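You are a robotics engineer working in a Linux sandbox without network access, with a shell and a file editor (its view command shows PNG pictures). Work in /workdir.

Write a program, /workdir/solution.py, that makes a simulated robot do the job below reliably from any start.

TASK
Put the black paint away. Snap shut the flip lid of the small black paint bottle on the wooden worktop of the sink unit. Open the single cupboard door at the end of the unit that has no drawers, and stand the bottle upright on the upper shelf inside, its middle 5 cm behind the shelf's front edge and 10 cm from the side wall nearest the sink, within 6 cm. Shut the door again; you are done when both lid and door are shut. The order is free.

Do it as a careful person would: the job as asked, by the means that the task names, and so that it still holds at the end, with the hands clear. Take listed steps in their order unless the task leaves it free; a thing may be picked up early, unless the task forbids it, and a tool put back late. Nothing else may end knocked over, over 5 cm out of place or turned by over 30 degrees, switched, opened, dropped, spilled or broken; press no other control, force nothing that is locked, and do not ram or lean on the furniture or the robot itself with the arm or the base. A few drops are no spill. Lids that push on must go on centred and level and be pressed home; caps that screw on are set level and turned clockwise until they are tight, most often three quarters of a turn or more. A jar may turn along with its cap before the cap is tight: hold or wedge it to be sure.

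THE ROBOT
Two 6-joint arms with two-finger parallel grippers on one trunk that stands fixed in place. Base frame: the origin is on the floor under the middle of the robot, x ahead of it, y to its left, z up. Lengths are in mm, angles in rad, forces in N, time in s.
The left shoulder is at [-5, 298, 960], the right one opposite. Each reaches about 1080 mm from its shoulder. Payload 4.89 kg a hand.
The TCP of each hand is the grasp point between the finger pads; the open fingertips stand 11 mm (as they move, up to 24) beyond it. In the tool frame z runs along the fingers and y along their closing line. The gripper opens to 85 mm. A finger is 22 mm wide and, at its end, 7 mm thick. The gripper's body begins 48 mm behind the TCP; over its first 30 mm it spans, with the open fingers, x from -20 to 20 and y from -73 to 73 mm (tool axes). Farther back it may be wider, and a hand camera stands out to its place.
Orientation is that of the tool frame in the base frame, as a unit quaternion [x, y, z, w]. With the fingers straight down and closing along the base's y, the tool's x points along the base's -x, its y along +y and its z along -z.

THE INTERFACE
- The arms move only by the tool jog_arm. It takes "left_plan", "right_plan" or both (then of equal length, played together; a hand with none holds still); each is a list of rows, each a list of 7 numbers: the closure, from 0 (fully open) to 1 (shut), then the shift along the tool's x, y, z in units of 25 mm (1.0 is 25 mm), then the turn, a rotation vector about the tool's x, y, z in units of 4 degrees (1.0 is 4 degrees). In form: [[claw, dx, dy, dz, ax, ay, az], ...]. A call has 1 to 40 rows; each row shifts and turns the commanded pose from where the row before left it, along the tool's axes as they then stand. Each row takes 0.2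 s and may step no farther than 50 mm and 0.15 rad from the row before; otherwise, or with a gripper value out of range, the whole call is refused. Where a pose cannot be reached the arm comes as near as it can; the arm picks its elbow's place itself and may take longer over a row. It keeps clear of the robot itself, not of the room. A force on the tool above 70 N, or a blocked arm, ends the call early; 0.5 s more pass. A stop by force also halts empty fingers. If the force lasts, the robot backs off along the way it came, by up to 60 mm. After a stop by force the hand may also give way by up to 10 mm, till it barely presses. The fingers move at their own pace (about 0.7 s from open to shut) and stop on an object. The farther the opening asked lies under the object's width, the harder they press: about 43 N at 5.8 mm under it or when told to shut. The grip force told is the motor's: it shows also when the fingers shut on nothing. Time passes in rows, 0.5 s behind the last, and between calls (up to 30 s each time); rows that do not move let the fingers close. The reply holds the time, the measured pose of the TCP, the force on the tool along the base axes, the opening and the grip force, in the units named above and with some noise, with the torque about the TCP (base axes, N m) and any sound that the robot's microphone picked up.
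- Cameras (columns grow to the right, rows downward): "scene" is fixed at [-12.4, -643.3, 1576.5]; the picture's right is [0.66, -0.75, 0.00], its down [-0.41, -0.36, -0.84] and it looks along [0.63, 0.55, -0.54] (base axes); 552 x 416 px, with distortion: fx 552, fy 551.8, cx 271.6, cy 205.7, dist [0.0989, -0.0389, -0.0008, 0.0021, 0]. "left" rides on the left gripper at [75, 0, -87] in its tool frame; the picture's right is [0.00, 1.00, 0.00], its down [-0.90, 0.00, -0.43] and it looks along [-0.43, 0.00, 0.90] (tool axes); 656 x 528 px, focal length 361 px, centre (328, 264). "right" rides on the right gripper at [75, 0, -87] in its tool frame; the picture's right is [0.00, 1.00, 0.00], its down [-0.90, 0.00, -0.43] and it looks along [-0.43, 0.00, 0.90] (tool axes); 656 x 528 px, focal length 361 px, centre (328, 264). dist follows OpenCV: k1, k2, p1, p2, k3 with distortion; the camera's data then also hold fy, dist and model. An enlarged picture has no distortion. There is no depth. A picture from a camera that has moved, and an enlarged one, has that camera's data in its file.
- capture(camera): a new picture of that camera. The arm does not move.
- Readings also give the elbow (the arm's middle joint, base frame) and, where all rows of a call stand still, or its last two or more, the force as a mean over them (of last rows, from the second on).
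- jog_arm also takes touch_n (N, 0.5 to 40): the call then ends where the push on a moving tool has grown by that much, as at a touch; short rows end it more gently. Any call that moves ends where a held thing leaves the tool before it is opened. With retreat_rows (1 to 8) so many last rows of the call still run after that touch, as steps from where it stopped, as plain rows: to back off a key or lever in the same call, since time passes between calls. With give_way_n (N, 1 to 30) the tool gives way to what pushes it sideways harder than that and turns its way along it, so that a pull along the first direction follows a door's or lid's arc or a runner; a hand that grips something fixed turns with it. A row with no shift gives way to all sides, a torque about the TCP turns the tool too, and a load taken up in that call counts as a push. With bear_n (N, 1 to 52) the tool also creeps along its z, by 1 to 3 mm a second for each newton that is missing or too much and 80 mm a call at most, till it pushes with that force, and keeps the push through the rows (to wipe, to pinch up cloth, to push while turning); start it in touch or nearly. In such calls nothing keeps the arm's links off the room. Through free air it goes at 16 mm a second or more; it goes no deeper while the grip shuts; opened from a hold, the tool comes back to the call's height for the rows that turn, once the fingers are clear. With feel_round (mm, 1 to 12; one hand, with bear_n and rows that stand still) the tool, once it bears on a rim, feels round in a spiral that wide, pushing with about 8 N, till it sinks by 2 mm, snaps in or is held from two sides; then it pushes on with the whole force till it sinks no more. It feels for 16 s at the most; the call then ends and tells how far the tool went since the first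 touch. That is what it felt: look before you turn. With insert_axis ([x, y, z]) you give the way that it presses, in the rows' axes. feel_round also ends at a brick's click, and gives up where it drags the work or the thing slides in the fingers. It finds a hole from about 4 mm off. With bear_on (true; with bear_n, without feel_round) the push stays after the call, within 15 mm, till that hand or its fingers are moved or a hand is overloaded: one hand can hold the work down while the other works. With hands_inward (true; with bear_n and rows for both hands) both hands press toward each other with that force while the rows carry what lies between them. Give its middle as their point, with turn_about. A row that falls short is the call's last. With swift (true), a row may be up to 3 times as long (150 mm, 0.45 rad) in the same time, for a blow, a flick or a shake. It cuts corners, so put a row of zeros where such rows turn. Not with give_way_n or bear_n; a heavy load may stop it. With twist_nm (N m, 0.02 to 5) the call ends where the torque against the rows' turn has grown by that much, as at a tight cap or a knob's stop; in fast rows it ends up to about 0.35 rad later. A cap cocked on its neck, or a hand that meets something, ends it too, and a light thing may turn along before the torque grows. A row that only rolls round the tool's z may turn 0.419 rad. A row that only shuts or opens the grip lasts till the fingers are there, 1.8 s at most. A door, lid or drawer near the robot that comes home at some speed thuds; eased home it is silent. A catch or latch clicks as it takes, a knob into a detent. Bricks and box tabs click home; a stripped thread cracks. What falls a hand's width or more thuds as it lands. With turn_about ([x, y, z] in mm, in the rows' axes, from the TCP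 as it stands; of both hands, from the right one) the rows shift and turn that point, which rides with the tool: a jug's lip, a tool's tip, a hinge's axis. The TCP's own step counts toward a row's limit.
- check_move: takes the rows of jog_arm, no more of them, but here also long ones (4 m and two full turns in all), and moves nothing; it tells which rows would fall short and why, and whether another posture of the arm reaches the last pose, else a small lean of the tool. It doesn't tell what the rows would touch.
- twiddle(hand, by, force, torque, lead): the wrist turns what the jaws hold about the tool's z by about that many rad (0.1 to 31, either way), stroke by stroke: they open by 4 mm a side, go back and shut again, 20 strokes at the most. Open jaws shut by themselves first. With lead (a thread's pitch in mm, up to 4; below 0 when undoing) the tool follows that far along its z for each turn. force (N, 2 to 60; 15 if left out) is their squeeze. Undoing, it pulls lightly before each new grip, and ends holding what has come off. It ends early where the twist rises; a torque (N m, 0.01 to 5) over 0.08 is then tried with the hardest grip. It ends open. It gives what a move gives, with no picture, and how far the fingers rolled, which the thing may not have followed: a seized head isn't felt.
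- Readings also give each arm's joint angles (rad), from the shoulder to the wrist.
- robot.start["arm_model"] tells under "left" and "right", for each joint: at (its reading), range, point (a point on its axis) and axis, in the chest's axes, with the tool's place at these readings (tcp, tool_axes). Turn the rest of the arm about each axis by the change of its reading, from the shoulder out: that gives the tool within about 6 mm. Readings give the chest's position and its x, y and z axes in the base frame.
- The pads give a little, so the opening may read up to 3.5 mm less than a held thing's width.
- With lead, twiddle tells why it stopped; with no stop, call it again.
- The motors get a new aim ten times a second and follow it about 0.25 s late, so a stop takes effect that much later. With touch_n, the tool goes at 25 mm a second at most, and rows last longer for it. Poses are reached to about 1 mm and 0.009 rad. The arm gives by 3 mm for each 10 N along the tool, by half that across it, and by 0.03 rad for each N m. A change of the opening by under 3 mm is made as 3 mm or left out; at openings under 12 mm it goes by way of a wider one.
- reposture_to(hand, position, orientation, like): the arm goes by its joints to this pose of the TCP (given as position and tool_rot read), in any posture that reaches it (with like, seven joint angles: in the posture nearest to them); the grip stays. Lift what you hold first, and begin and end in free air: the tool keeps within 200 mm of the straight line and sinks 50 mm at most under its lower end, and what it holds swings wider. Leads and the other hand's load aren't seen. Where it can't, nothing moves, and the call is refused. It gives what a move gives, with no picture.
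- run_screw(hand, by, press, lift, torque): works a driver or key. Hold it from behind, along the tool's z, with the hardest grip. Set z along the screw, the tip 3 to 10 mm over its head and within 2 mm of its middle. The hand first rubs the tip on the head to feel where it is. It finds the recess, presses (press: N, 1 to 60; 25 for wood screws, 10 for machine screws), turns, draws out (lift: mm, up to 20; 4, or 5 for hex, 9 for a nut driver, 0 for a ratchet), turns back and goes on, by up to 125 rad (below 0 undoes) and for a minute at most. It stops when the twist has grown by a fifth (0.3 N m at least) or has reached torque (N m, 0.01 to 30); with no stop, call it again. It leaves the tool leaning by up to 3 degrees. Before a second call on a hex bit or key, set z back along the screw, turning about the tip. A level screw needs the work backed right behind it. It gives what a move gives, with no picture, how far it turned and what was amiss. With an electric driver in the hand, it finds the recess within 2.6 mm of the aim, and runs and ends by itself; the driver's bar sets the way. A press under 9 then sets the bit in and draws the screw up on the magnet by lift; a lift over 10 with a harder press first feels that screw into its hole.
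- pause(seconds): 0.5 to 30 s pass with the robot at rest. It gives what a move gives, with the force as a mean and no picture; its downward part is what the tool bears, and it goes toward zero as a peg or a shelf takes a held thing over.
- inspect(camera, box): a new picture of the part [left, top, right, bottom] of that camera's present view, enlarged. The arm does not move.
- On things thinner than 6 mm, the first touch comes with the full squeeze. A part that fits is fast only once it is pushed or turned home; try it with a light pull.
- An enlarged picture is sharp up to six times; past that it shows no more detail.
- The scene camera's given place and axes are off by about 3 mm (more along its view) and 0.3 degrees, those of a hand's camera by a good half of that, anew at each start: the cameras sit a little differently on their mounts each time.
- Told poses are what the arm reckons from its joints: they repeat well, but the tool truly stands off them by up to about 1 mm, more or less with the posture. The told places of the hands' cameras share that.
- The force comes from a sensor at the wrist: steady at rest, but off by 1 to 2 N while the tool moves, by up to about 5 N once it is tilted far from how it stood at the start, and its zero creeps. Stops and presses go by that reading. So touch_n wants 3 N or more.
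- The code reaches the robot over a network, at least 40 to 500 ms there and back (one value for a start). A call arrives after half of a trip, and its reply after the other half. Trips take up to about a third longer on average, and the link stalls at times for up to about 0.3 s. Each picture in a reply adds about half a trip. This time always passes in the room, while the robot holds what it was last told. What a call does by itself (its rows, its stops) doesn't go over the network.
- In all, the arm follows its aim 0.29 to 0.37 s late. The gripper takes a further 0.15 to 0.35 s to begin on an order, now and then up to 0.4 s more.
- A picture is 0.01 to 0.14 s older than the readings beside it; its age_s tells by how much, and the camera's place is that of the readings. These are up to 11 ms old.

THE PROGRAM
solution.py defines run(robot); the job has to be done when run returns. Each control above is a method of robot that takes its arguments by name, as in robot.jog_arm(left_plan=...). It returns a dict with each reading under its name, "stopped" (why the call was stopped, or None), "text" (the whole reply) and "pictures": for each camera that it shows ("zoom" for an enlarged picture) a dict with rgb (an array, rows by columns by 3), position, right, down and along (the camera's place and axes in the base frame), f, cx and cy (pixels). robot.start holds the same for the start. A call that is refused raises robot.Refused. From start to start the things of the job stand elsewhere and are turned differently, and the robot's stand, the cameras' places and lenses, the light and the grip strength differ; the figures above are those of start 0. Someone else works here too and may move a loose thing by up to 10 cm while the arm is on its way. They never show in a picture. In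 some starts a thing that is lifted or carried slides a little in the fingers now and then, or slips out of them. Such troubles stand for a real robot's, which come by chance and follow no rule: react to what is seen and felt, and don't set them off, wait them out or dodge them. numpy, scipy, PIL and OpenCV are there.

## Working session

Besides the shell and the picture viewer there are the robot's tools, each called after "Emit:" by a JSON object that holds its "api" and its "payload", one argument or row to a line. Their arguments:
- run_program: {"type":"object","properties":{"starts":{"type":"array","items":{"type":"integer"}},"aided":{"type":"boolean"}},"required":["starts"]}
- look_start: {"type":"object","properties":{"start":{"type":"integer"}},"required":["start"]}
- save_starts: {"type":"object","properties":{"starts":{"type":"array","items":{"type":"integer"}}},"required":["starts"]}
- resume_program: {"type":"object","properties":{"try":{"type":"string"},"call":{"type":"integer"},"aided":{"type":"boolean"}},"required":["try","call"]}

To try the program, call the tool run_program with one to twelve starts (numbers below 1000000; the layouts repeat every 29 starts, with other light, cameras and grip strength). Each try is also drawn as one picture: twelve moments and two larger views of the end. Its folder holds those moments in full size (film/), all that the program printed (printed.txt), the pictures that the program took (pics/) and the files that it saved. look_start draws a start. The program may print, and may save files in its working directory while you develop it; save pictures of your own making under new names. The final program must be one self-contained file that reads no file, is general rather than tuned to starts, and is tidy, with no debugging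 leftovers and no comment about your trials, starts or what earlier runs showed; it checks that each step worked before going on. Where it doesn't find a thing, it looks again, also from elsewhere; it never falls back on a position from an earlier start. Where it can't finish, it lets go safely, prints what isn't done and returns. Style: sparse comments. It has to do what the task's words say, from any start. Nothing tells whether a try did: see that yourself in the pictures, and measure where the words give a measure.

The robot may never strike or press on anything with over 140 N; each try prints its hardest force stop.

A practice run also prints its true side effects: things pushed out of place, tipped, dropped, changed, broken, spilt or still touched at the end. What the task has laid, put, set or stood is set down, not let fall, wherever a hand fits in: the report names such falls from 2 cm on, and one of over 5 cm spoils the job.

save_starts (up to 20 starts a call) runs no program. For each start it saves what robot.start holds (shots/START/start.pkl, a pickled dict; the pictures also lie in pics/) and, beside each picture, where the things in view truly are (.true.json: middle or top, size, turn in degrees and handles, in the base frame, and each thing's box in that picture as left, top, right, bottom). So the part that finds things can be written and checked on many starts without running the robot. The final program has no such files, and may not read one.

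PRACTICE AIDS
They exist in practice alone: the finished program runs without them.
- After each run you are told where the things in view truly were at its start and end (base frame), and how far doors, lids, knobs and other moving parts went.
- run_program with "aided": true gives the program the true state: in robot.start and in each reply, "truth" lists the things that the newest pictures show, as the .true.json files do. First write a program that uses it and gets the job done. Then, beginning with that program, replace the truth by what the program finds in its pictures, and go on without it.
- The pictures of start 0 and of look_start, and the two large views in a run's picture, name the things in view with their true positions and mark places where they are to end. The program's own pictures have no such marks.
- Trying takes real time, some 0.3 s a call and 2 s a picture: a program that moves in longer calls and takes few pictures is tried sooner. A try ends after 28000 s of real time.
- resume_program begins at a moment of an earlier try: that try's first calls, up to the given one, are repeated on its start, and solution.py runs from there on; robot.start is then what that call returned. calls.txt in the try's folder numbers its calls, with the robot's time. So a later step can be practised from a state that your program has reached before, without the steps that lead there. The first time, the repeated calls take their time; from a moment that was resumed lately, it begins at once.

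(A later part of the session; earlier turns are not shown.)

```bash
cd /workdir && ls && cat mk.sh && wc -l src/*.py && cat src/a_head.py src/b_hand.py
```

```text
an.py
an2.py
data.py
exp.py
final.py
geo.py
kin.py
lib0.py
mk.sh
mkv.sh
mont.py
ov.py
ov2.py
pics
rep.py
runs
shots
solution.py
src
start0
summ.py
t1.py
t2.py
t3.py
t4.py
t5.py
t6.py
t7.py
t8.py
v.py
cat src/a_head.py src/b_hand.py src/c_vision.py src/d_find.py > v.py
cat v.py src/e_main.py > final.py
cat final.py src/dev.py > solution.py
python -m pyflakes final.py 2>/dev/null; python -c "import ast;ast.parse(open('solution.py').read())"
   61 src/a_head.py
  104 src/aided_main.py
  128 src/b_hand.py
  145 src/c_vision.py
  119 src/d_find.py
   38 src/dev.py
  419 src/e_main.py
   17 src/scenA.py
   18 src/scenB.py
 1049 total
"""Snap the black paint's lid shut, stand the bottle in the end cupboard and shut the door."""
import cv2
import numpy as np
from scipy.spatial.transform import Rotation

X, Y, Z = np.eye(3)

# The unit, in its own frame: origin on the floor under the door's hinge, x inward, y to the left.
TOP, OVERHANG, TOP_END = 910., 42., 23.
BAR = np.array([-38., -464., 728.])
BAR_WIDTH, DOOR_THICK, DOOR_TOP, DOOR_WIDTH = 12., 18., 867., 499.
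SHELF_Z, SHELF_FRONT, SIDE_WALL = 520., 42., -478.

# The bottle, with heights over its foot.
BODY_R, CAP_R, HINGE_R, LID_R = 17., 13., 13.5, 12.7
MIDDLE, SHOULDER, CAP_FOOT, HINGE_Z, LID_THICK = 45., 74., 81.3, 95., 5.
LABEL = 20., 52.
LID_ANGLES = 0., 10., 110.

TIP, FINGER, ROBOT_FRONT = 24., 7., 235.
LEFT_REST = np.array([540., 380., 1250.])
RIGHT_TURN = np.array([430., -230., 1200.])
AHEAD_POSTURE = [0.1, 0., 0., 1.8, 0., -1.6, 0.]
OVERHEAD_POSTURE = [0.1, -0.2, 0., 1.4, 1.2, 1.6, 0.]


class Failed(Exception):
    pass


class Lost(Failed):
    """The bottle has to be looked for again."""


def wrap(deg):
    return (deg + 180.) % 360. - 180.


def level(deg):
    return np.array([np.cos(np.radians(deg)), np.sin(np.radians(deg)), 0.])


def bearing(v):
    return float(np.degrees(np.arctan2(v[1], v[0])))


def spin(deg, axis=Z):
    return Rotation.from_rotvec(np.radians(deg) * np.asarray(axis)).as_matrix()


def attitude(heading, pitch, roll=0.):
    """Fingers along heading, pitch degrees under level; at roll 0 the camera is on top."""
    flat = np.column_stack([Z, -Y, X])
    return spin(heading) @ spin(pitch, Y) @ flat @ spin(roll)




HANDLE = BAR, attitude(0., 50., 180.)
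OVER_HANDLE = BAR + [-70., 60., 250.], attitude(0., 75., 180.)
TOP_EDGE = np.array([DOOR_THICK / 2., -300., DOOR_TOP - 8.]), attitude(90., 90., 180.)
class Kinematics:
    JOINTS = [0, 1, 3, 4, 5, 6]

    def __init__(self, model, chest):
        self.at, self.range, self.points, self.axes = (
            np.array(model[key], float)[self.JOINTS] for key in ("at", "range", "point", "axis"))
        self.points += chest
        self.axes /= np.linalg.norm(self.axes, axis=1)[:, None]
        self.tcp = np.array(model["tcp"]) + chest
        self.tool = np.array(model["tool_axes"]).T

    def forward(self, q):
        rot, shift, points, axes = np.eye(3), np.zeros(3), [], []
        for point, axis, turn in zip(self.points, self.axes, q - self.at):
            points.append(rot @ point + shift)
            axes.append(rot @ axis)
            step = cv2.Rodrigues(axis * turn)[0]
            shift = rot @ (point - step @ point) + shift
            rot = rot @ step
        return rot @ self.tcp + shift, rot @ self.tool, np.array(points), np.array(axes)

    def solve(self, p, rot, q):
        """Joint angles near q for the pose, or None if it needs a straight elbow or wrist."""
        q = np.array(q, float)
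        for _ in range(50):
            tcp, tool, points, axes = self.forward(q)
            error = np.r_[(p - tcp) / 300., cv2.Rodrigues(rot @ tool.T)[0].ravel()]
            if np.linalg.norm(error) < 1e-3:
                return q if q[2] > 0.25 and abs(np.sin(q[4])) > 0.4 else None
            jac = np.vstack([np.cross(axes, tcp - points).T / 300., axes.T])
            step = jac.T @ np.linalg.solve(jac @ jac.T + 1e-3 * np.eye(6), error)
            q = np.clip(q + step * min(1., 0.3 / np.abs(step).max()), *self.range.T)
        return None


class Hand:
    def __init__(self, robot, side):
        self.robot, self.side = robot, side
        self.model = Kinematics(robot.start["arm_model"][side], np.array(robot.start["chest position"]))
        self.base = self.model.points[0]
        self.closure = 0.
        self.read(robot.start)

    def read(self, reply):
        self.p = np.array(reply[self.side + "_position"], float)
        self.rot = Rotation.from_quat(reply[self.side + "_tool_rot"]).as_matrix()
        self.force = np.array(reply[self.side + "_contact_force"], float)
        self.width = reply[self.side + "_gripper_width"]
        self.q = np.array(reply[self.side + "_joint angles"])[Kinematics.JOINTS]
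        self.stopped = reply["stopped"]
        self.clicked = "click" in reply["text"].lower()
        self.aim = self.p, self.rot

    def send(self, rows, **options):
        self.read(self.robot.jog_arm(**{self.side + "_plan": rows}, **options))

    def follow(self, poses, step=45., turn=0.13, **options):
        """Run through the poses; False if stopped."""
        p, rot = self.aim
        rows = []
        for goal, goal_rot in poses:
            twist = Rotation.from_matrix(rot.T @ goal_rot).as_rotvec()
            count = int(max(np.linalg.norm(goal - p) / step, np.linalg.norm(twist) / turn)) + 1
            for _ in range(count):
                shift = rot.T @ (goal - p) / count / 25.
                rows.append([float(v) for v in (self.closure, *shift, *np.degrees(twist / count) / 4.)])
                rot = rot @ Rotation.from_rotvec(twist / count).as_matrix()
            p = goal
        for first in range(0, len(rows), 40):
            self.send(rows[first:first + 40], **options)
            if self.stopped:
                return False
        return True

    def go(self, *poses, **options):
        """Move through free air and make sure of arriving."""
        if not self.follow(poses, **options):
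            raise Failed(f"the {self.side} hand was stopped: {self.stopped}")
        goal, goal_rot = poses[-1]
        for allowed in (1.5, 8.):
            twist = Rotation.from_matrix(self.rot.T @ goal_rot).magnitude()
            miss = max(np.linalg.norm(goal - self.p), 80. * twist)
            if miss < allowed:
                return
            if allowed < 8. and miss < 40.:
                self.follow(poses[-1:], step=15.)
        raise Failed(f"the {self.side} hand does not get to {np.round(goal)}")

    def opening(self, width):
        self.closure = float(np.clip(1. - width / 85., 0., 1.))

    def grip(self, width):
        aim = self.aim
        self.opening(width)
        self.send([[self.closure] + [0.] * 6])
        if not self.stopped:
            self.aim = aim
        return self.width

    def reposture(self, p, rot, like):
        self.read(self.robot.reposture_to(
            hand=self.side, position=[float(v) for v in p], like=like,
            orientation=Rotation.from_matrix(rot).as_quat().tolist()))

    def reaches(self, p, rot):
        return self.model.solve(p, rot, self.q) is not None

    def look(self):
        return View(self.robot.capture(camera=self.side)["pictures"][self.side])


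class Unit:
    def __init__(self, corner):
        self.yaw, self.rot = corner[2], spin(corner[2])
        self.origin = corner * [1., 1., 0.] + self.rot @ [OVERHANG, -TOP_END, 0.]

    def at(self, x, y, z):
        return self.origin + self.rot @ np.array([x, y, z], float)

    def local(self, p):
        return (p - self.origin) @ self.rot

    def swung(self, deg, p, rot):
        """A pose on the shut door, given in the unit's frame, with the door open by deg."""
        turn = self.rot @ spin(-deg)
        return self.origin + turn @ p, turn @ rot
```

```bash
cd /workdir && cat src/e_main.py
```

```text
def before(foot, heading, pitch, height, back=0.):
    """The pose that holds a bottle at height over its foot, drawn back along the fingers."""
    rot = attitude(heading, pitch)
    return foot + height * Z - back * rot[:, 2], rot


class Job:
    def __init__(self, robot):
        self.left, self.right = Hand(robot, "left"), Hand(robot, "right")
        self.unit = None
        self.foot = None  # where the bottle was last seen standing
        self.held = None  # how high over its foot the right hand holds it
        self.sights = []
        self.door = self.ajar = 0.
        self.by_top_edge = False
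        self.undone = {"shutting the lid", "shelving the bottle"}

    # Finding things

    def survey(self):
        for spot in (LEFT_REST, LEFT_REST + [20., -200., 40.], LEFT_REST + [60., 180., 0.]):
            self.left.go((spot, attitude(0., 80., 180.)))
            corner = find_corner(self.left.look())
            if corner is not None:
                break
        else:
            raise Failed("the end of the sink unit is not in sight")
        self.rest_left()
        self.unit = Unit(corner)
        self.unit = Unit(refine_front(self.overlook(-560.), corner))
        print('unit', self.unit.origin, self.unit.yaw)

    def change_posture(self, overhead):
        """The right wrist reaches down in one posture and ahead in the other."""
        hand = self.right
        hand.opening(85.)
        if overhead == (hand.q[4] > 0.):
            return
        if hand.p[2] < RIGHT_TURN[2]:
            hand.go((np.r_[hand.p[:2], max(hand.p[2], TOP + 170.)], hand.rot), (RIGHT_TURN, hand.rot))
        if overhead:
            hand.reposture(RIGHT_TURN + 60. * Z, attitude(0., 90., 180.), OVERHEAD_POSTURE)
        else:
            hand.reposture(RIGHT_TURN, attitude(0., 30.), AHEAD_POSTURE)

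    def overlook(self, y):
        self.change_posture(overhead=False)
        self.right.go((self.unit.at(-260., y, 1130.), attitude(self.unit.yaw, 30.)))
        return self.right.look()

    def find_bottle(self):
        for y in (-560., -420., -760.):
            view, area = self.overlook(y), (self.unit.at(150., y, TOP), (190., 330.))
            self.foot = find_standing(view, *area)
            if self.foot is not None:
                print('found', self.foot)
                return
            lying = find_lying(view, *area)
            if lying is not None:
                return self.stand_up(*lying)
        raise Failed("the bottle is not in sight")

    def rest_left(self):
        self.left.go((LEFT_REST, attitude(0., 80., 180.)))

    def rest_right(self):
        self.right.go((self.unit.at(-230., -750., 1080.), attitude(self.unit.yaw, 25.)))

    # Handling the bottle

    def lose(self, how):
        self.foot = self.held = None
        raise Lost(how)

    def close_in(self, heading, pitch, height):
        """Bring the open right hand round the bottle, provided that it stays where it was seen."""
        hand = self.right
        hand.opening(85.)
        far = before(self.foot, heading, pitch + 15., height + 15., 120.)
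        self.sights = []
        for near in (False, True):
            hand.go(before(self.foot, heading, pitch, height + 5., 65.) if near else far)
            view = hand.look()
            foot = find_standing(view, self.foot, (40., 40.))
            print('seen', foot)
            if foot is None or np.linalg.norm(foot - self.foot) > 20.:
                hand.go(far)
                self.lose("the bottle is no longer where it was")
            self.foot = foot
            self.sights.append((view, foot))
        hand.go(before(self.foot, heading, pitch, height), step=25.)

    def clasp(self, width):
        if not 30. < self.right.grip(width) < 37.:
            self.back_off()
            self.lose("the fingers missed the bottle")

    def back_off(self):
        hand = self.right
        hand.grip(60.)
        hand.go((hand.p - 110. * hand.rot[:, 2], hand.rot), step=25.)

    def check_hold(self):
        if self.right.width < 20. or (self.right.stopped and self.right.grip(0.) < 20.):
            print('! slipped at', self.unit.local(self.right.p))
            self.lose("the bottle slipped out of the fingers")

    def carry(self, *poses, step=35.):
        try:
            self.right.go(*poses, step=step)
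        except Failed:
            self.check_hold()
            raise
        self.check_hold()

    def pick_up(self, heading, pitch, height):
        self.close_in(heading, pitch, height)
        self.clasp(0.)
        self.held = height
        self.carry(before(self.foot, heading, pitch, height + 40.), step=15.)

    def set_down(self, surface):
        """Lower the bottle until it stands, and let go."""
        hand = self.right
        p, rot = hand.aim
        for _ in range(3):
            last = hand.p[2]
            touched = not hand.follow([(np.r_[p[:2], surface + self.held - 15.], rot)], step=3., touch_n=5.)
            self.check_hold()
            if hand.p[2] < surface + self.held + 5. or hand.p[2] > last - 2.:
                break
        if not touched:
            raise Failed("nothing bears the bottle")
        self.foot, self.held = np.r_[hand.p[:2], surface], None
        self.back_off()

    def front_spot(self, near):
        return self.unit.at(45. - OVERHANG, np.clip(self.unit.local(near)[1], -600., -480.), TOP)

    def bring_near(self, deepest):
        """Move the bottle to the worktop's front strip unless it is there."""
        if self.foot is None:
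            self.find_bottle()
        x, y, _ = self.unit.local(self.foot)
        if x + OVERHANG > deepest or not -670. < y < -430.:
            heading = bearing(self.foot - self.right.base)
            self.pick_up(heading, 22., 50.)
            self.carry(before(self.front_spot(self.foot), heading, 22., 90.))
            self.set_down(TOP)

    def stand_up(self, middle, lie):
        """Take the fallen bottle from above, lay it along the front strip, grip it aslant and tip it up."""
        hand = self.right
        ahead = bearing(middle - hand.base)

        def over(point, swivel, up, tilt=0.):
            rot = attitude(ahead + swivel + 180., 90. + tilt)
            return point - 11. * rot[:, 2] + up * Z, rot

        def swivelled(lie):
            return float(np.clip(wrap(lie - ahead), -170., 170.))

        self.change_posture(overhead=True)
        swivel = swivelled(lie)
        hand.go(*(over(middle - 40. * level(ahead), deg, 130.) for deg in np.linspace(0., swivel, 3)),
                over(middle, swivel, 70.))
        lying = find_lying(hand.look(), middle - BODY_R * Z, (42., 42.))
        if lying is None or abs(wrap(lying[1] - lie)) > 40.:
            self.lose("the fallen bottle has rolled on")
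        middle, swivel = lying[0], np.clip(swivel + wrap(lying[1] - ahead - swivel), -170., 170.)
        hand.opening(62.)
        hand.go(over(middle, swivel, 40.))
        hand.follow([over(middle, swivel, 0.)], step=5., touch_n=6.)
        self.clasp(0.)
        spot, along = self.front_spot(middle) + BODY_R * Z, swivelled(self.unit.yaw + np.copysign(90., swivel))
        self.carry(over(middle, swivel, 30.), over(spot, along, 30.))
        hand.follow([over(spot, along, -3.)], step=3., touch_n=5.)
        hand.grip(42.)
        hand.go(over(spot, along, 3.), over(spot, along, 2., -45.))
        self.clasp(0.)
        self.held = MIDDLE + 10.
        self.carry(over(spot, along, 65., -45.), over(spot, along, 65., 45.))
        self.set_down(TOP)
        self.foot = spot - BODY_R * Z
        self.change_posture(overhead=False)

    # The lid

    def face_hinge(self, want, low, high):
        """Turn the bottle where it stands, stroke by stroke, and hold it; gives the hinge's bearing."""
        hand = self.right
        self.close_in(high - 20., 15., 52.)
        hinge, angle = read_hinge(self.sights, np.arange(0., 360., 3.), LID_ANGLES)
        for _ in range(7):
            turn = wrap(want - hinge)
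            stroke = np.clip(turn, low - high, high - low) if abs(turn) > 12. else 0.
            start = high - max(stroke, 0.)
            hand.go(before(self.foot, start, 15., 52.))
            self.clasp(29.)
            if stroke:
                hand.follow([before(self.foot, start + stroke, 15., 52.)], turn=0.1)
            sight = hand.look(), np.r_[hand.p[:2], TOP]
            hinge, angle = read_hinge([sight], hinge + stroke + span(30., 2.), [angle])
            if abs(wrap(want - hinge)) <= 14. and stroke >= 0.:
                self.foot = sight[1]
                return hinge
            hand.grip(65.)
        raise Failed("the bottle does not turn")

    def fold_lid(self, hinge):
        """With shut fingers, sweep the lid round its hinge and press it home; True if it clicked."""
        hand = self.left
        front = -level(hinge)
        pivot = self.foot + HINGE_Z * Z - HINGE_R * front
        for pitch in range(70, 39, -5):
            rot = attitude(bearing(front), pitch, -90.)
            if hand.reaches(pivot + 30. * front + 20. * Z - TIP * rot[:, 2], rot):
                break
        else:
            raise Failed("the left hand does not reach the lid")

        def behind(deg, radius, gap):
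            along, normal = (spin(-deg, np.cross(Z, front)) @ v for v in (front, Z))
            lift = LID_THICK + gap + FINGER * abs(normal @ rot[:, 1])
            return pivot + radius * along + lift * normal - TIP * rot[:, 2], rot

        over = pivot + 23. * front + 12. * Z - TIP * rot[:, 2] + FINGER * np.sign(rot[2, 1]) * rot[:, 1]
        ready = behind(115., 19., 25.)[0]
        away = ready - 100. * front + 80. * Z
        hand.opening(0.)
        hand.go((away, rot), (ready + 15. * Z, rot))
        sweep = [behind(deg, 25. - 0.06 * deg, 2.) for deg in range(110, 19, -10)]
        hand.follow([behind(115., 19., 6.), *sweep, (over, rot)], step=6.)
        clicked = hand.clicked
        hand.follow([(over - 30. * Z, rot)], step=2., touch_n=40.)
        clicked |= hand.clicked
        hand.follow([(hand.p + 40. * Z, rot), (away, rot)])
        return clicked or hand.clicked

    def shut_lid(self):
        self.bring_near(85.)
        ahead = bearing(self.foot - self.right.base)
        hinge = self.face_hinge(bearing(self.left.base - self.foot) - 5., ahead - 48., ahead + 28.)
        for _ in range(3):
            clicked = self.fold_lid(hinge)
            _, angle = read_hinge([(self.right.look(), self.foot)], [hinge], np.arange(0., 121., 2.))
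            print('clicked', clicked)
            if angle <= (6. if clicked else 2.):
                self.undone.discard("shutting the lid")
                return self.back_off()
        raise Failed("the lid does not snap shut")

    # The door

    def take(self, grasp, thickness, squeeze):
        hand = self.left
        p, rot = self.unit.swung(self.door, *grasp)
        hand.go((p - 70. * rot[:, 2], rot), (p - 30. * rot[:, 2], rot))
        hand.follow([(p, rot)], touch_n=10.)
        return abs(hand.grip(squeeze) - thickness) < 3.5

    def swing(self, grasp, goal):
        """Lead the door to goal degrees, giving way to its arc, and slowly near the catch."""
        angles = np.r_[np.arange(0., 4., 0.5), np.arange(4., 40., 2.), np.arange(40., 95., 3.)]
        low, high = sorted((self.door, goal))
        between = angles[(angles > low + 0.3) & (angles < high - 0.3)][::1 if goal > self.door else -1]
        self.left.follow([self.unit.swung(deg, *grasp) for deg in (*between, goal)], give_way_n=10.)
        self.door = wrap(bearing(grasp[0]) - bearing(self.unit.local(self.left.p)))
        print('door', self.door)

    def leave(self, width, back):
        hand = self.left
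        hand.grip(width)
        hand.go((hand.p - back * hand.rot[:, 2], hand.rot), step=25.)

    def look_down_on_door(self):
        self.left.opening(85.)
        self.left.go(self.unit.swung(self.ajar, TOP_EDGE[0] + 90. * Z, TOP_EDGE[1]))
        self.door = read_door(self.left.look(), self.unit)

    def down_to_handle(self):
        self.left.opening(55.)
        self.left.go(self.unit.swung(max(self.door, self.ajar), *OVER_HANDLE))

    def up_from_handle(self):
        self.leave(55., 70.)
        self.left.go(self.unit.swung(max(self.door, self.ajar), *OVER_HANDLE))
        self.look_down_on_door()

    def open_door(self):
        """Pull it ajar by the handle; from there on the hand has room only at its top edge."""
        room = self.unit.origin[0] - ROBOT_FRONT
        wide = min(80., np.degrees(np.arcsin(min(1., room / DOOR_WIDTH))))
        self.ajar = min(36., wide / 2.)
        for _ in range(3):
            self.down_to_handle()
            if self.take(HANDLE, BAR_WIDTH, 0.):
                self.undone.add("shutting the door")
                self.swing(HANDLE, self.ajar)
            self.up_from_handle()
            if self.door > self.ajar - 6.:
                break
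        else:
            raise Failed("the door does not open")
        self.by_top_edge = self.take(TOP_EDGE, DOOR_THICK, 14.)
        if self.by_top_edge:
            self.swing(TOP_EDGE, wide)
        if self.door < wide - 8.:
            raise Failed("the door does not open wide")

    def shut_door(self):
        hand = self.left
        self.swing(TOP_EDGE, self.ajar)
        self.leave(85., 90.)
        self.by_top_edge = False
        self.look_down_on_door()
        for push in (10., 25., 40.):
            self.down_to_handle()
            if self.take(HANDLE, BAR_WIDTH, 0.):
                self.swing(HANDLE, 0.)
                clicked = hand.clicked
                hand.follow([(hand.p + 25. * self.unit.rot[:, 0], hand.rot)], step=2., touch_n=push)
                gap = BAR[0] - self.unit.local(hand.p)[0]
                print('gap', gap, clicked)
                if gap < (12. if clicked or hand.clicked else 6.) and (clicked or hand.clicked or push > 20.):
                    self.undone.discard("shutting the door")
            self.up_from_handle()
            if self.door:
                self.undone.add("shutting the door")
            elif "shutting the door" not in self.undone:
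                return self.rest_left()
        raise Failed("the door does not shut")

    # The shelf

    def place_pose(self, goal, lean):
        """Where to stand a bottle that leans in the fingers, within the arm's reach and room."""
        pitch = float(np.clip(3. - lean, -15., 15.)) if abs(lean) > 6. else 3.
        nearer = max(0., 2.2 * (pitch - 6.))
        for dx, dy in ((0., 0.), (10., 0.), (18., 10.), (22., 20.), (25., 32.)):
            spot = goal - self.unit.rot @ [max(dx, nearer), dy, 0.]
            for heading in self.unit.yaw + np.array([12., 20.]):
                if all(self.right.reaches(*before(spot, heading, pitch, up)) for up in (40., 100.)):
                    return spot, heading, pitch
        if pitch != 3.:
            return self.place_pose(goal, 0.)
        raise Failed("the place on the shelf is out of reach")

    def shelve(self):
        hand, unit = self.right, self.unit
        goal = unit.at(SHELF_FRONT + 50., SIDE_WALL + 100., SHELF_Z)
        self.bring_near(62.)
        self.pick_up(unit.yaw + 10., 3., 42.)
        _, y, z = unit.local(hand.p)
        try:
            self.carry((unit.at(-125., y, z), hand.aim[1]), before(goal, unit.yaw + 12., 3., 90., 215.))
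            lean = 0.
            for clearance in (35., 20.):
                self.held, more = read_hold(hand.look(), hand.p, hand.rot, self.held)
                lean = more + 3. - np.degrees(np.arcsin(-hand.rot[2, 2]))
                spot, heading, pitch = self.place_pose(goal, lean)
                self.carry(before(spot, heading, pitch, self.held + clearance), step=25.)
            self.set_down(SHELF_Z)
        except Lost:
            if unit.local(hand.p)[0] < SHELF_FRONT:
                self.withdraw()
                raise
            self.back_off()
        self.check_shelf(goal)
        self.withdraw()

    def check_shelf(self, goal):
        hand = self.right
        for shift in ([0., 0., 0.], [-40., 25., 50.]):
            hand.opening(85.)
            hand.go((hand.p + self.unit.rot @ shift, hand.rot))
            foot = find_standing(hand.look(), goal, (80., 80.))
            print('shelf', foot, goal)
            if foot is not None and np.linalg.norm(foot - goal) < 55.:
                return self.undone.discard("shelving the bottle")
        raise Failed("the bottle does not stand in its place")

    def withdraw(self):
        """Take the right hand out of the cupboard and up past the worktop's edge."""
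        hand, unit = self.right, self.unit
        x, y, z = unit.local(hand.p)
        if z < TOP:
            hand.go((unit.at(min(x, -150.), min(y, -430.), z + 20.), hand.rot),
                    (unit.at(-200., -600., TOP + 90.), hand.rot))

    # The whole

    def persist(self, step):
        for _ in range(5):
            try:
                return step()
            except Lost as trouble:
                print('!', trouble)
        raise Failed("the bottle keeps getting away")

    def work(self):
        self.survey()
        self.persist(self.shut_lid)
        self.rest_right()
        self.open_door()
        self.persist(self.shelve)
        self.rest_right()
        self.shut_door()


def run(robot):
    job = Job(robot)
    try:
        job.work()
        print("Done: lid shut, bottle on the shelf, door shut.")
    except (Failed, robot.Refused) as trouble:
        print(f"Not done: {', '.join(sorted(job.undone))} ({trouble}).")
```

```bash
cd /workdir && cat src/c_vision.py src/d_find.py src/dev.py src/scenA.py src/scenB.py rep.py
```

```text
def unit_vectors(v):
    return v / np.maximum(np.linalg.norm(v, axis=-1, keepdims=True), 1e-9)


def grid(*axes):
    return np.stack(np.meshgrid(*axes, indexing="ij"), -1).reshape(-1, len(axes))


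def span(half, step):
    return np.arange(-half, half + step / 2., step)


class View:
    def __init__(self, picture):
        self.eye = np.array(picture["position"], float)
        self.axes = np.array([picture[key] for key in ("right", "down", "along")], float)
        self.focal = np.array([picture["f"], picture.get("fy", picture["f"])])
        self.centre = np.array([picture["cx"], picture["cy"]]) - 0.5
        self.dist = picture.get("dist")
        rgb = cv2.GaussianBlur(np.asarray(picture["rgb"])[..., :3].astype(np.float32) / 255., (0, 0), 1.)
        self.du, self.dv = (cv2.Sobel(rgb, cv2.CV_32F, *way, scale=0.125) for way in ((1, 0), (0, 1)))
        self.grey = rgb.mean(2)
        v, u = np.indices(self.grey.shape)
        across, down = np.abs(u - self.centre[0]) / self.focal[0], (v - self.centre[1]) / self.focal[1]
        fingers = (down > 0.11) & (across > 0.3) & (across < 0.4 + 1.6 * down) | (down > 0.6)
        self.open_grey = np.where(fingers, np.nan, self.grey).astype(np.float32)

    def pixels(self, points):
        local = (points - self.eye) @ self.axes.T
        flat = local[..., :2] / np.maximum(local[..., 2:], 1.)
        if self.dist is not None:
            k1, k2, p1, p2, k3 = self.dist
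            flat = np.clip(flat, -1.5, 1.5)
            a, b = flat[..., :1], flat[..., 1:]
            r2 = a * a + b * b
            flat = flat * (1. + r2 * (k1 + r2 * (k2 + r2 * k3)) + 2. * (p1 * b + p2 * a)) + r2 * [p2, p1]
        return flat * self.focal + self.centre

    @staticmethod
    def sample(image, pixels, outside):
        flat = np.clip(pixels, -9., 9999.).reshape(-1, 2).astype(np.float32)
        padded = np.pad(flat, ((0, -len(flat) % 1024), (0, 0))).reshape(-1, 1024, 2)
        values = cv2.remap(image, padded, None, cv2.INTER_LINEAR, borderValue=outside)
        return values.reshape(-1, *image.shape[2:])[:len(flat)].reshape(pixels.shape[:-1] + image.shape[2:])

    def brightness(self, points):
        """NaN outside the picture and behind the open fingers."""
        return self.sample(self.open_grey, self.pixels(points), np.nan)

    def edge(self, points, tangents, faint=0.012):
        """0 to 1: how clearly the picture has an edge along each tangent."""
        at = self.pixels(points)
        way = unit_vectors(self.pixels(points + 0.5 * tangents) - at).astype(np.float32)
        du, dv = self.sample(self.du, at, 0.), self.sample(self.dv, at, 0.)
        across = np.linalg.norm(du * way[..., 1:] - dv * way[..., :1], axis=-1)
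        along = np.linalg.norm(du * way[..., :1] + dv * way[..., 1:], axis=-1)
        return np.maximum(across - 2. * along, 0.) / (across + 1.7 * faint)


def facing(view, feet, axes):
    """For bottles (n, 3): foot, axis, way to the camera and sideways, each (n, 1, 3)."""
    axes = np.broadcast_to(axes, feet.shape)
    side = unit_vectors(np.cross(axes, view.eye - feet))
    return feet[:, None], axes[:, None], np.cross(side, axes)[:, None], side[:, None]


def on_bottle(frame, spots):
    """Points for rows of (height, radius, degrees round from the camera's side)."""
    foot, axis, front, side = frame
    height, radius, turn = spots[:, :1], spots[:, 1:2], np.radians(spots[:, 2:])
    return foot + height * axis + radius * (np.cos(turn) * front + np.sin(turn) * side)


def bottle_contrast(view, feet, axes=Z):
    """How much darker the upper body is than both the cap and what lies beside it."""
    frame = facing(view, feet, axes)

    def shade(*spots):
        return np.log(view.brightness(on_bottle(frame, grid(*spots))) + 0.05)

    body = shade([56., 64., 72.], [BODY_R], [-40., 0., 40.])
    dark = 0.5 * (body.mean(1) + body.max(1))
    cap = shade([86., 91.], [CAP_R], [-35., 0., 35.]).mean(1)
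    left, right = (shade([50., 60., 70.], [BODY_R + 6.], [turn]).mean(1) for turn in (-88., 88.))
    lower = shade([8., 22., 36.], [BODY_R + 7.], [-88., 88.]).mean(1)
    beside = (left + right + np.fmax(lower, np.minimum(left, right))) / 3.
    return np.nan_to_num(0.6 * np.minimum(cap, beside) + 0.4 * np.minimum(cap, np.minimum(left, right)) - dark)


def bottle_outline(view, feet, axes=Z, lowest=0.):
    """How well the cap, the flanks, the label and the foot lie on edges."""
    frame = _, axis, front, side = facing(view, feet, axes)
    rings = [(CAP_FOOT, CAP_R, 70., 5.), (LABEL[1], BODY_R, 55., 14.), (LABEL[0], BODY_R, 50., 25.),
             (0.8, BODY_R - 0.5, 50., 12.5)]
    spots = np.vstack([grid([h], [r], span(half, step)) for h, r, half, step in rings if h >= lowest])
    turn = np.radians(spots[:, 2:])
    round_edges = view.edge(on_bottle(frame, spots), np.cos(turn) * side - np.sin(turn) * front, 0.04)
    spots = np.vstack([grid(np.arange(max(lowest, 6.), SHOULDER, 5.), [BODY_R], [-82., 82.]),
                       grid([85., 87., 89., 91., 93.], [CAP_R], [-83., 83.])])
    return np.hstack([round_edges, view.edge(on_bottle(frame, spots), axis, 0.025)]).mean(1)


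def shut_cap(view, feet, axes=Z):
    """How well a shut cap fits: its rims on edges, and bright over the dark shoulder."""
    frame = _, axis, front, side = facing(view, feet, axes)
    spots = np.vstack([grid([HINGE_Z + LID_THICK], [LID_R], np.arange(0., 360., 12.)),
                       grid([HINGE_Z], [CAP_R], span(60., 12.))])
    turn = np.radians(spots[:, 2:])
    rims = view.edge(on_bottle(frame, spots), np.cos(turn) * side - np.sin(turn) * front).mean(1)
    over, under = (view.brightness(on_bottle(frame, grid([CAP_FOOT + h], [CAP_R], span(40., 20.)))) for h in (2., -2.))
    return rims + np.nan_to_num((over - under) / (over + under + 0.1)).mean(1)


def lid_outline(view, foot, hinges, angles):
    """How well the lid's rims lie on edges, for hinge bearings and lid angles in degrees."""
    hinges, angles = (np.radians(v)[:, None, None] for v in np.broadcast_arrays(hinges, angles))
    back = np.cos(hinges) * X + np.sin(hinges) * Y
    along = np.sin(angles) * Z - np.cos(angles) * back
    normal = np.cos(angles) * Z + np.sin(angles) * back
    side = np.cross(normal, along)
    turn = np.radians(np.arange(-155., 156., 10.))[:, None]
    out = np.cos(turn) * along + np.sin(turn) * side
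    tangent = np.cos(turn) * side - np.sin(turn) * along
    total = weight = 0.
    for lift, sign in ((0., -1.), (LID_THICK, 1.)):
        points = foot + HINGE_Z * Z + HINGE_R * (back + along) + lift * normal + LID_R * out
        sight = unit_vectors(view.eye - points)
        seen = (sign * (sight * normal).sum(-1) > 0.) | ((sight * out).sum(-1) > 0.)
        length = seen * np.linalg.norm(np.cross(tangent, sight), axis=-1)
        total = total + (length * view.edge(points, tangent)).sum(1)
        weight = weight + length.sum(1)
    return total / (weight + 8.)


def climb(score, start, halves, steps, rounds=2):
    """Best point of a grid round start, and of ever finer grids round that."""
    best, halves, steps = np.array(start, float), np.array(halves, float), np.array(steps, float)
    for _ in range(rounds):
        trials = best + grid(*(span(half, step) for half, step in zip(halves, steps)))
        scores = score(trials)
        best = trials[np.argmax(scores)]
        halves, steps = np.minimum(halves, steps), steps / 2.
    return best, float(scores.max())




def worktop_step(view, corners, way, far, gap):
    """For rows of (x, y, yaw): how much brighter the top is than what lies beyond its front (0) or end (1)."""
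    yaw = np.radians(corners[:, 2])[:, None, None]
    sides = np.cos(yaw) * X + np.sin(yaw) * Y, np.sin(yaw) * X - np.cos(yaw) * Y
    line = np.column_stack([corners[:, :2], np.full(len(corners), TOP)])[:, None] + far[:, None] * sides[1 - way]
    step = view.brightness(line + gap * sides[way]) - view.brightness(line - gap * sides[way])
    return np.nansum(step, 1) / np.maximum(np.isfinite(step).sum(1), 0.6 * len(far))


def find_corner(view):
    """x, y and yaw of the worktop's front left corner, or None."""
    def fit(corners, gap):
        front, end = (worktop_step(view, corners, way, np.geomspace(12., 330., 24), gap) for way in (0, 1))
        return np.minimum(front, end) + 0.25 * (front + end)

    corner = view.eye * [1., 1., 0.] + 250. * X
    for gap, halves, steps in ((8., (270., 324., 12.), (9., 9., 3.)), (4., (8., 8., 2.), (2., 2., 0.5)),
                               (1.5, (3., 3., 0.8), (0.5, 0.5, 0.2))):
        corner, contrast = climb(lambda corners: fit(corners, gap), corner, halves, steps, 1)
    return corner if contrast > 0.15 else None


def refine_front(view, corner):
    """Halfway between the corner as given and the front edge as another camera has it."""
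    far = np.linspace(300., 850., 40)

    def moved(trials):
        return corner + np.column_stack([trials[:, 0] - far.mean() * np.radians(trials[:, 1]),
                                         np.zeros(len(trials)), trials[:, 1]])

    best, contrast = climb(lambda t: worktop_step(view, moved(t), 0, far, 2.), (0., 0.), (12., 1.2), (1., 0.2))
    return moved(best[None] / 2.)[0] if contrast > 0.1 else corner


def find_standing(view, centre, halves):
    """Foot of the bottle standing within halves (x, y) of centre, at its height; else None."""
    feet = centre + grid(span(halves[0], 4.), span(halves[1], 4.), [0.])
    contrast = bottle_contrast(view, feet)
    best, best_score = None, 0.29
    for _ in range(4):
        guess = feet[np.argmax(contrast)]
        if contrast.max() < 0.2:
            break
        away = spin(bearing(guess - view.eye)).T

        def fit(shifts):
            return bottle_outline(view, guess + shifts @ away) + 0.1 * bottle_contrast(view, guess + shifts @ away)

        shift, score = climb(fit, np.zeros(3), (24., 7., 0.), (1.5, 1., 1.), 3)
        foot = guess + shift @ away
        if score > best_score and bottle_contrast(view, foot[None])[0] > 0.2:
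            best, best_score = foot, score
        contrast[np.linalg.norm(feet - guess, axis=1) < 25.] = 0.
    return best


def find_lying(view, centre, halves):
    """Middle and bearing (foot to cap) of the bottle lying within halves (x, y) of centre; else None."""
    def poses(trials):
        axes = np.cos(np.radians(trials[:, 2:])) * X + np.sin(np.radians(trials[:, 2:])) * Y
        return centre + trials * [1., 1., 0.] + BODY_R * Z - MIDDLE * axes, axes

    def fit(trials):
        return bottle_outline(view, *poses(trials)) + 0.1 * bottle_contrast(view, *poses(trials))

    trials = grid(span(halves[0], 6.), span(halves[1], 6.), np.arange(0., 360., 15.))
    contrast = np.hstack([bottle_contrast(view, *poses(part)) for part in np.array_split(trials, 24)])
    best, best_score = None, 0.33
    for _ in range(6):
        guess = trials[np.argmax(contrast)]
        found, score = climb(fit, guess, (9., 9., 16.), (1.5, 1.5, 4.), 3)
        if score > best_score and bottle_contrast(view, *poses(found[None]))[0] > 0.3:
            best, best_score = (centre + found * [1., 1., 0.] + BODY_R * Z, found[2]), score
        contrast[np.linalg.norm((trials - guess) * [1., 1., 0.5], axis=1) < 15.] = 0.
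    print('lying', best, best_score)
    return best


def settle(view, foot):
    """The foot as this camera sees it, which takes up the error of its mount."""
    return climb(lambda feet: bottle_outline(view, feet, lowest=45.), foot, (5., 5., 4.), (1., 1., 1.), 3)[0]


def read_hinge(sights, hinges, angles):
    """The likeliest hinge bearing and lid angle in (view, foot) pairs."""
    trials = grid(hinges, angles)
    scores = sum(lid_outline(view, settle(view, foot), *trials.T) for view, foot in sights)
    print('lid', trials[np.argmax(scores)], round(scores.max() / len(sights), 2))
    return trials[np.argmax(scores)]


def read_hold(view, p, rot, height):
    """How high over its foot the bottle is held, and by how many degrees it leans away."""
    ahead = level(bearing(rot[:, 2]))

    def fit(trials):
        held, lean, forward, sideways = trials.T[:, :, None]
        axes = np.cos(np.radians(lean)) * Z + np.sin(np.radians(lean)) * ahead
        feet = p + forward * ahead + sideways * rot[:, 1] - held * axes
        return bottle_outline(view, feet, axes) + 0.5 * shut_cap(view, feet, axes)

    best, score = climb(fit, (height + 12., 0., 0., 0.), (24., 24., 9., 3.), (2., 3., 3., 1.5), 3)
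    print('hold', best, round(score, 2))
    return best[:2] if score > 0.5 else (height, 0.)


def read_door(view, unit):
    """The door's angle from its lit top edge; 0 while that is under the worktop."""
    angles = np.arange(6., 95., 0.2)
    turn = np.radians(unit.yaw - angles)[:, None, None]
    inward, outward = np.cos(turn) * X + np.sin(turn) * Y, np.sin(turn) * X - np.cos(turn) * Y
    line = unit.origin + DOOR_TOP * Z + np.linspace(240., 490., 26)[:, None] * outward
    outer, first, second, inner = (view.brightness(line + depth * inward)
                                   for depth in (-3., 3., DOOR_THICK - 3., DOOR_THICK + 3.))
    scores = np.nan_to_num(np.minimum(first - outer, second - inner)).mean(1)
    print('doorseen', angles[scores.argmax()], scores.max())
    return float(angles[scores > 0.7 * scores.max()].mean()) if scores.max() > 0.08 else 0.


import pickle, time, inspect as _insp
def _log(*a):
    with open('log.txt','a') as f: _print(*a,file=f)
_print=print
def print(*a):
    _log('   ',*a)
    if a and isinstance(a[0],str) and a[0].startswith(('Not done','Done','!')): _print(*a)
class _Spy:
    def __init__(s,robot):
        s._r=robot; s.start=robot.start; s.Refused=robot.Refused; s.T={}; s._n=0; s._k=0; s._upd(robot.start); s._log=[]; s._t=time.process_time()
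    def _upd(s,r):
        t=r.get('truth')
        if t:
            for x in (t['things'] if isinstance(t,dict) else t): s.T[x['name']]=x
    def __getattr__(s,name):
        def f(**k):
            cpu=time.process_time()-s._t
            r=getattr(s._r,name)(**k); s._n+=1; s._upd(r); s._t=time.process_time()
            fn=[x.function for x in _insp.stack(0)[1:] if x.function not in('send','follow','go','run','<module>','look','<listcomp>','_run_code','_run_module_as_main')][:2]
            cpu=f' cpu{cpu:.1f}' if cpu>1 else ''
            if name in('capture','inspect'):
                p=list(r['pictures'].values())[0]
                s._log.append(dict(call=s._n,cam=k['camera'],fn=fn,pic={a:b for a,b in p.items() if a!='rgb'},truth=dict(s.T),taken=r.get('taken'),last=getattr(s,'_last',None)))
                pickle.dump(s._log,open('log.pkl','wb'))
                _log(f'#{s._n} pic{len(s._log)} {k["camera"]}',*fn,cpu,*([s.T['black paint bottle'][x] for x in('centre','yaw','tilt')] if 'black paint bottle' in s.T else []))
            elif 'left_position' in r:
                s._last={a:b for a,b in r.items() if a.startswith(('left','right'))}
                h=k.get('hand') or ('left' if 'left_plan' in k else 'right')
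                ex=[l[:75] for l in r['text'].split('\n') if not l.startswith(('left_','right_','chest','clock')) and 'joints allow' not in l]
                _log(f'#{s._n}',*fn,h[0],r['clock'],r[h+'_position'],'F',r[h+'_contact_force'],'w',r[h+'_gripper_width'],r[h+'_gripper_force'],*ex,cpu)
            return r
        return f
_run=run
def run(robot):
    np.set_printoptions(precision=1,suppress=True,linewidth=200)
    _run(_Spy(robot))

_survey=Job.survey
def _s(self):
    _survey(self)
    rng=np.random.default_rng(int(abs(self.right.robot.start['pictures']['scene']['position'][0])*1000))
    self.find_bottle(); old=self.foot.copy(); x,y,_=self.unit.local(old)
    for _ in range(500):
        d=100*level(rng.uniform(-110,110)); nx,ny=x+d[0],y+d[1]
        if nx<-22: continue
        if nx>22 and ny<-575: continue
        if nx>60 and -585<ny<-480: continue
        break
    print('! stage move to',round(nx),round(ny))
    h=bearing(old-self.right.base)
    self.pick_up(h,22.,50.); self.carry(before(self.unit.at(nx,ny,TOP),h,22.,90.)); self.set_down(TOP)
    self.overlook(-560.); self.foot=old
Job.survey=_s

_open=Job.open_door
def _s(self):
    _open(self)
    rng=np.random.default_rng(int(abs(self.right.robot.start['pictures']['scene']['position'][0])*1000)+SEED)
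    hand=self.right; old=self.foot.copy()
    h=bearing(old-hand.base)
    self.pick_up(h,22.,45.)
    d=rng.uniform(-180,180); back=abs(d)>100
    m=self.unit.at(85 if back else 15,-440 if back else rng.uniform(-530,-470),TOP)
    print('! stage topple at',self.unit.local(m).round(),round(d))
    pitch=22 if back else 15
    R=spin(32,np.cross(Z,level(d)))@attitude(h,22)
    hand.go(before(m,h,22.,100.),(m+(85 if back else 58)*Z,R))
    hand.grip(85); hand.go((hand.p+90*Z-40*level(h),R))
    self.foot=self.held=None
Job.open_door=_s
SEED=0
import sys,glob,re,numpy as np
for r in sorted(glob.glob(f'runs/{sys.argv[1]}_*'),key=lambda s:int(s.split('start')[1])):
    t=open(r+'/log.txt').read()
    num=lambda l:np.array([float(x) for x in re.findall(r'-?\d+\.?\d*(?:e-?\d+)?',l)])
    L=t.split('\n'); g=lambda k:[num(l) for l in L if l.startswith('    '+k)]
    seen=[s for s in g('found')+g('seen') if len(s)==3]
    sh=g('shelf')
    print(r[5:],'spread',np.ptp(np.array(seen[:3]),axis=0)[:2].round(0) if seen else '','hold',[f'{h[0]:.0f}/{h[1]:.0f}/{h[2]:.0f}' for h in g('hold')],'lid',[f'{l[1]:.0f}:{l[2]:.2f}' for l in g('lid')[-1:]],'minfit',min([l[2] for l in g('lid')] or [0]),
      'clk',t.count('heard: click'),'shelf',[(s[:3]-s[3:])[:2].round(0).tolist() for s in sh if len(s)==6],'gap',[round(float(x[0]),1) for x in g('gap')],'grip',max(re.findall(r' w 1\d\.\d (\d+\.\d)',t) or ['0'],key=float),set(re.findall(r'heard: (?!click )[a-z, ]+',t)) or '',[l.strip() for l in L if l.startswith(('    !','    Not'))] or '')
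```

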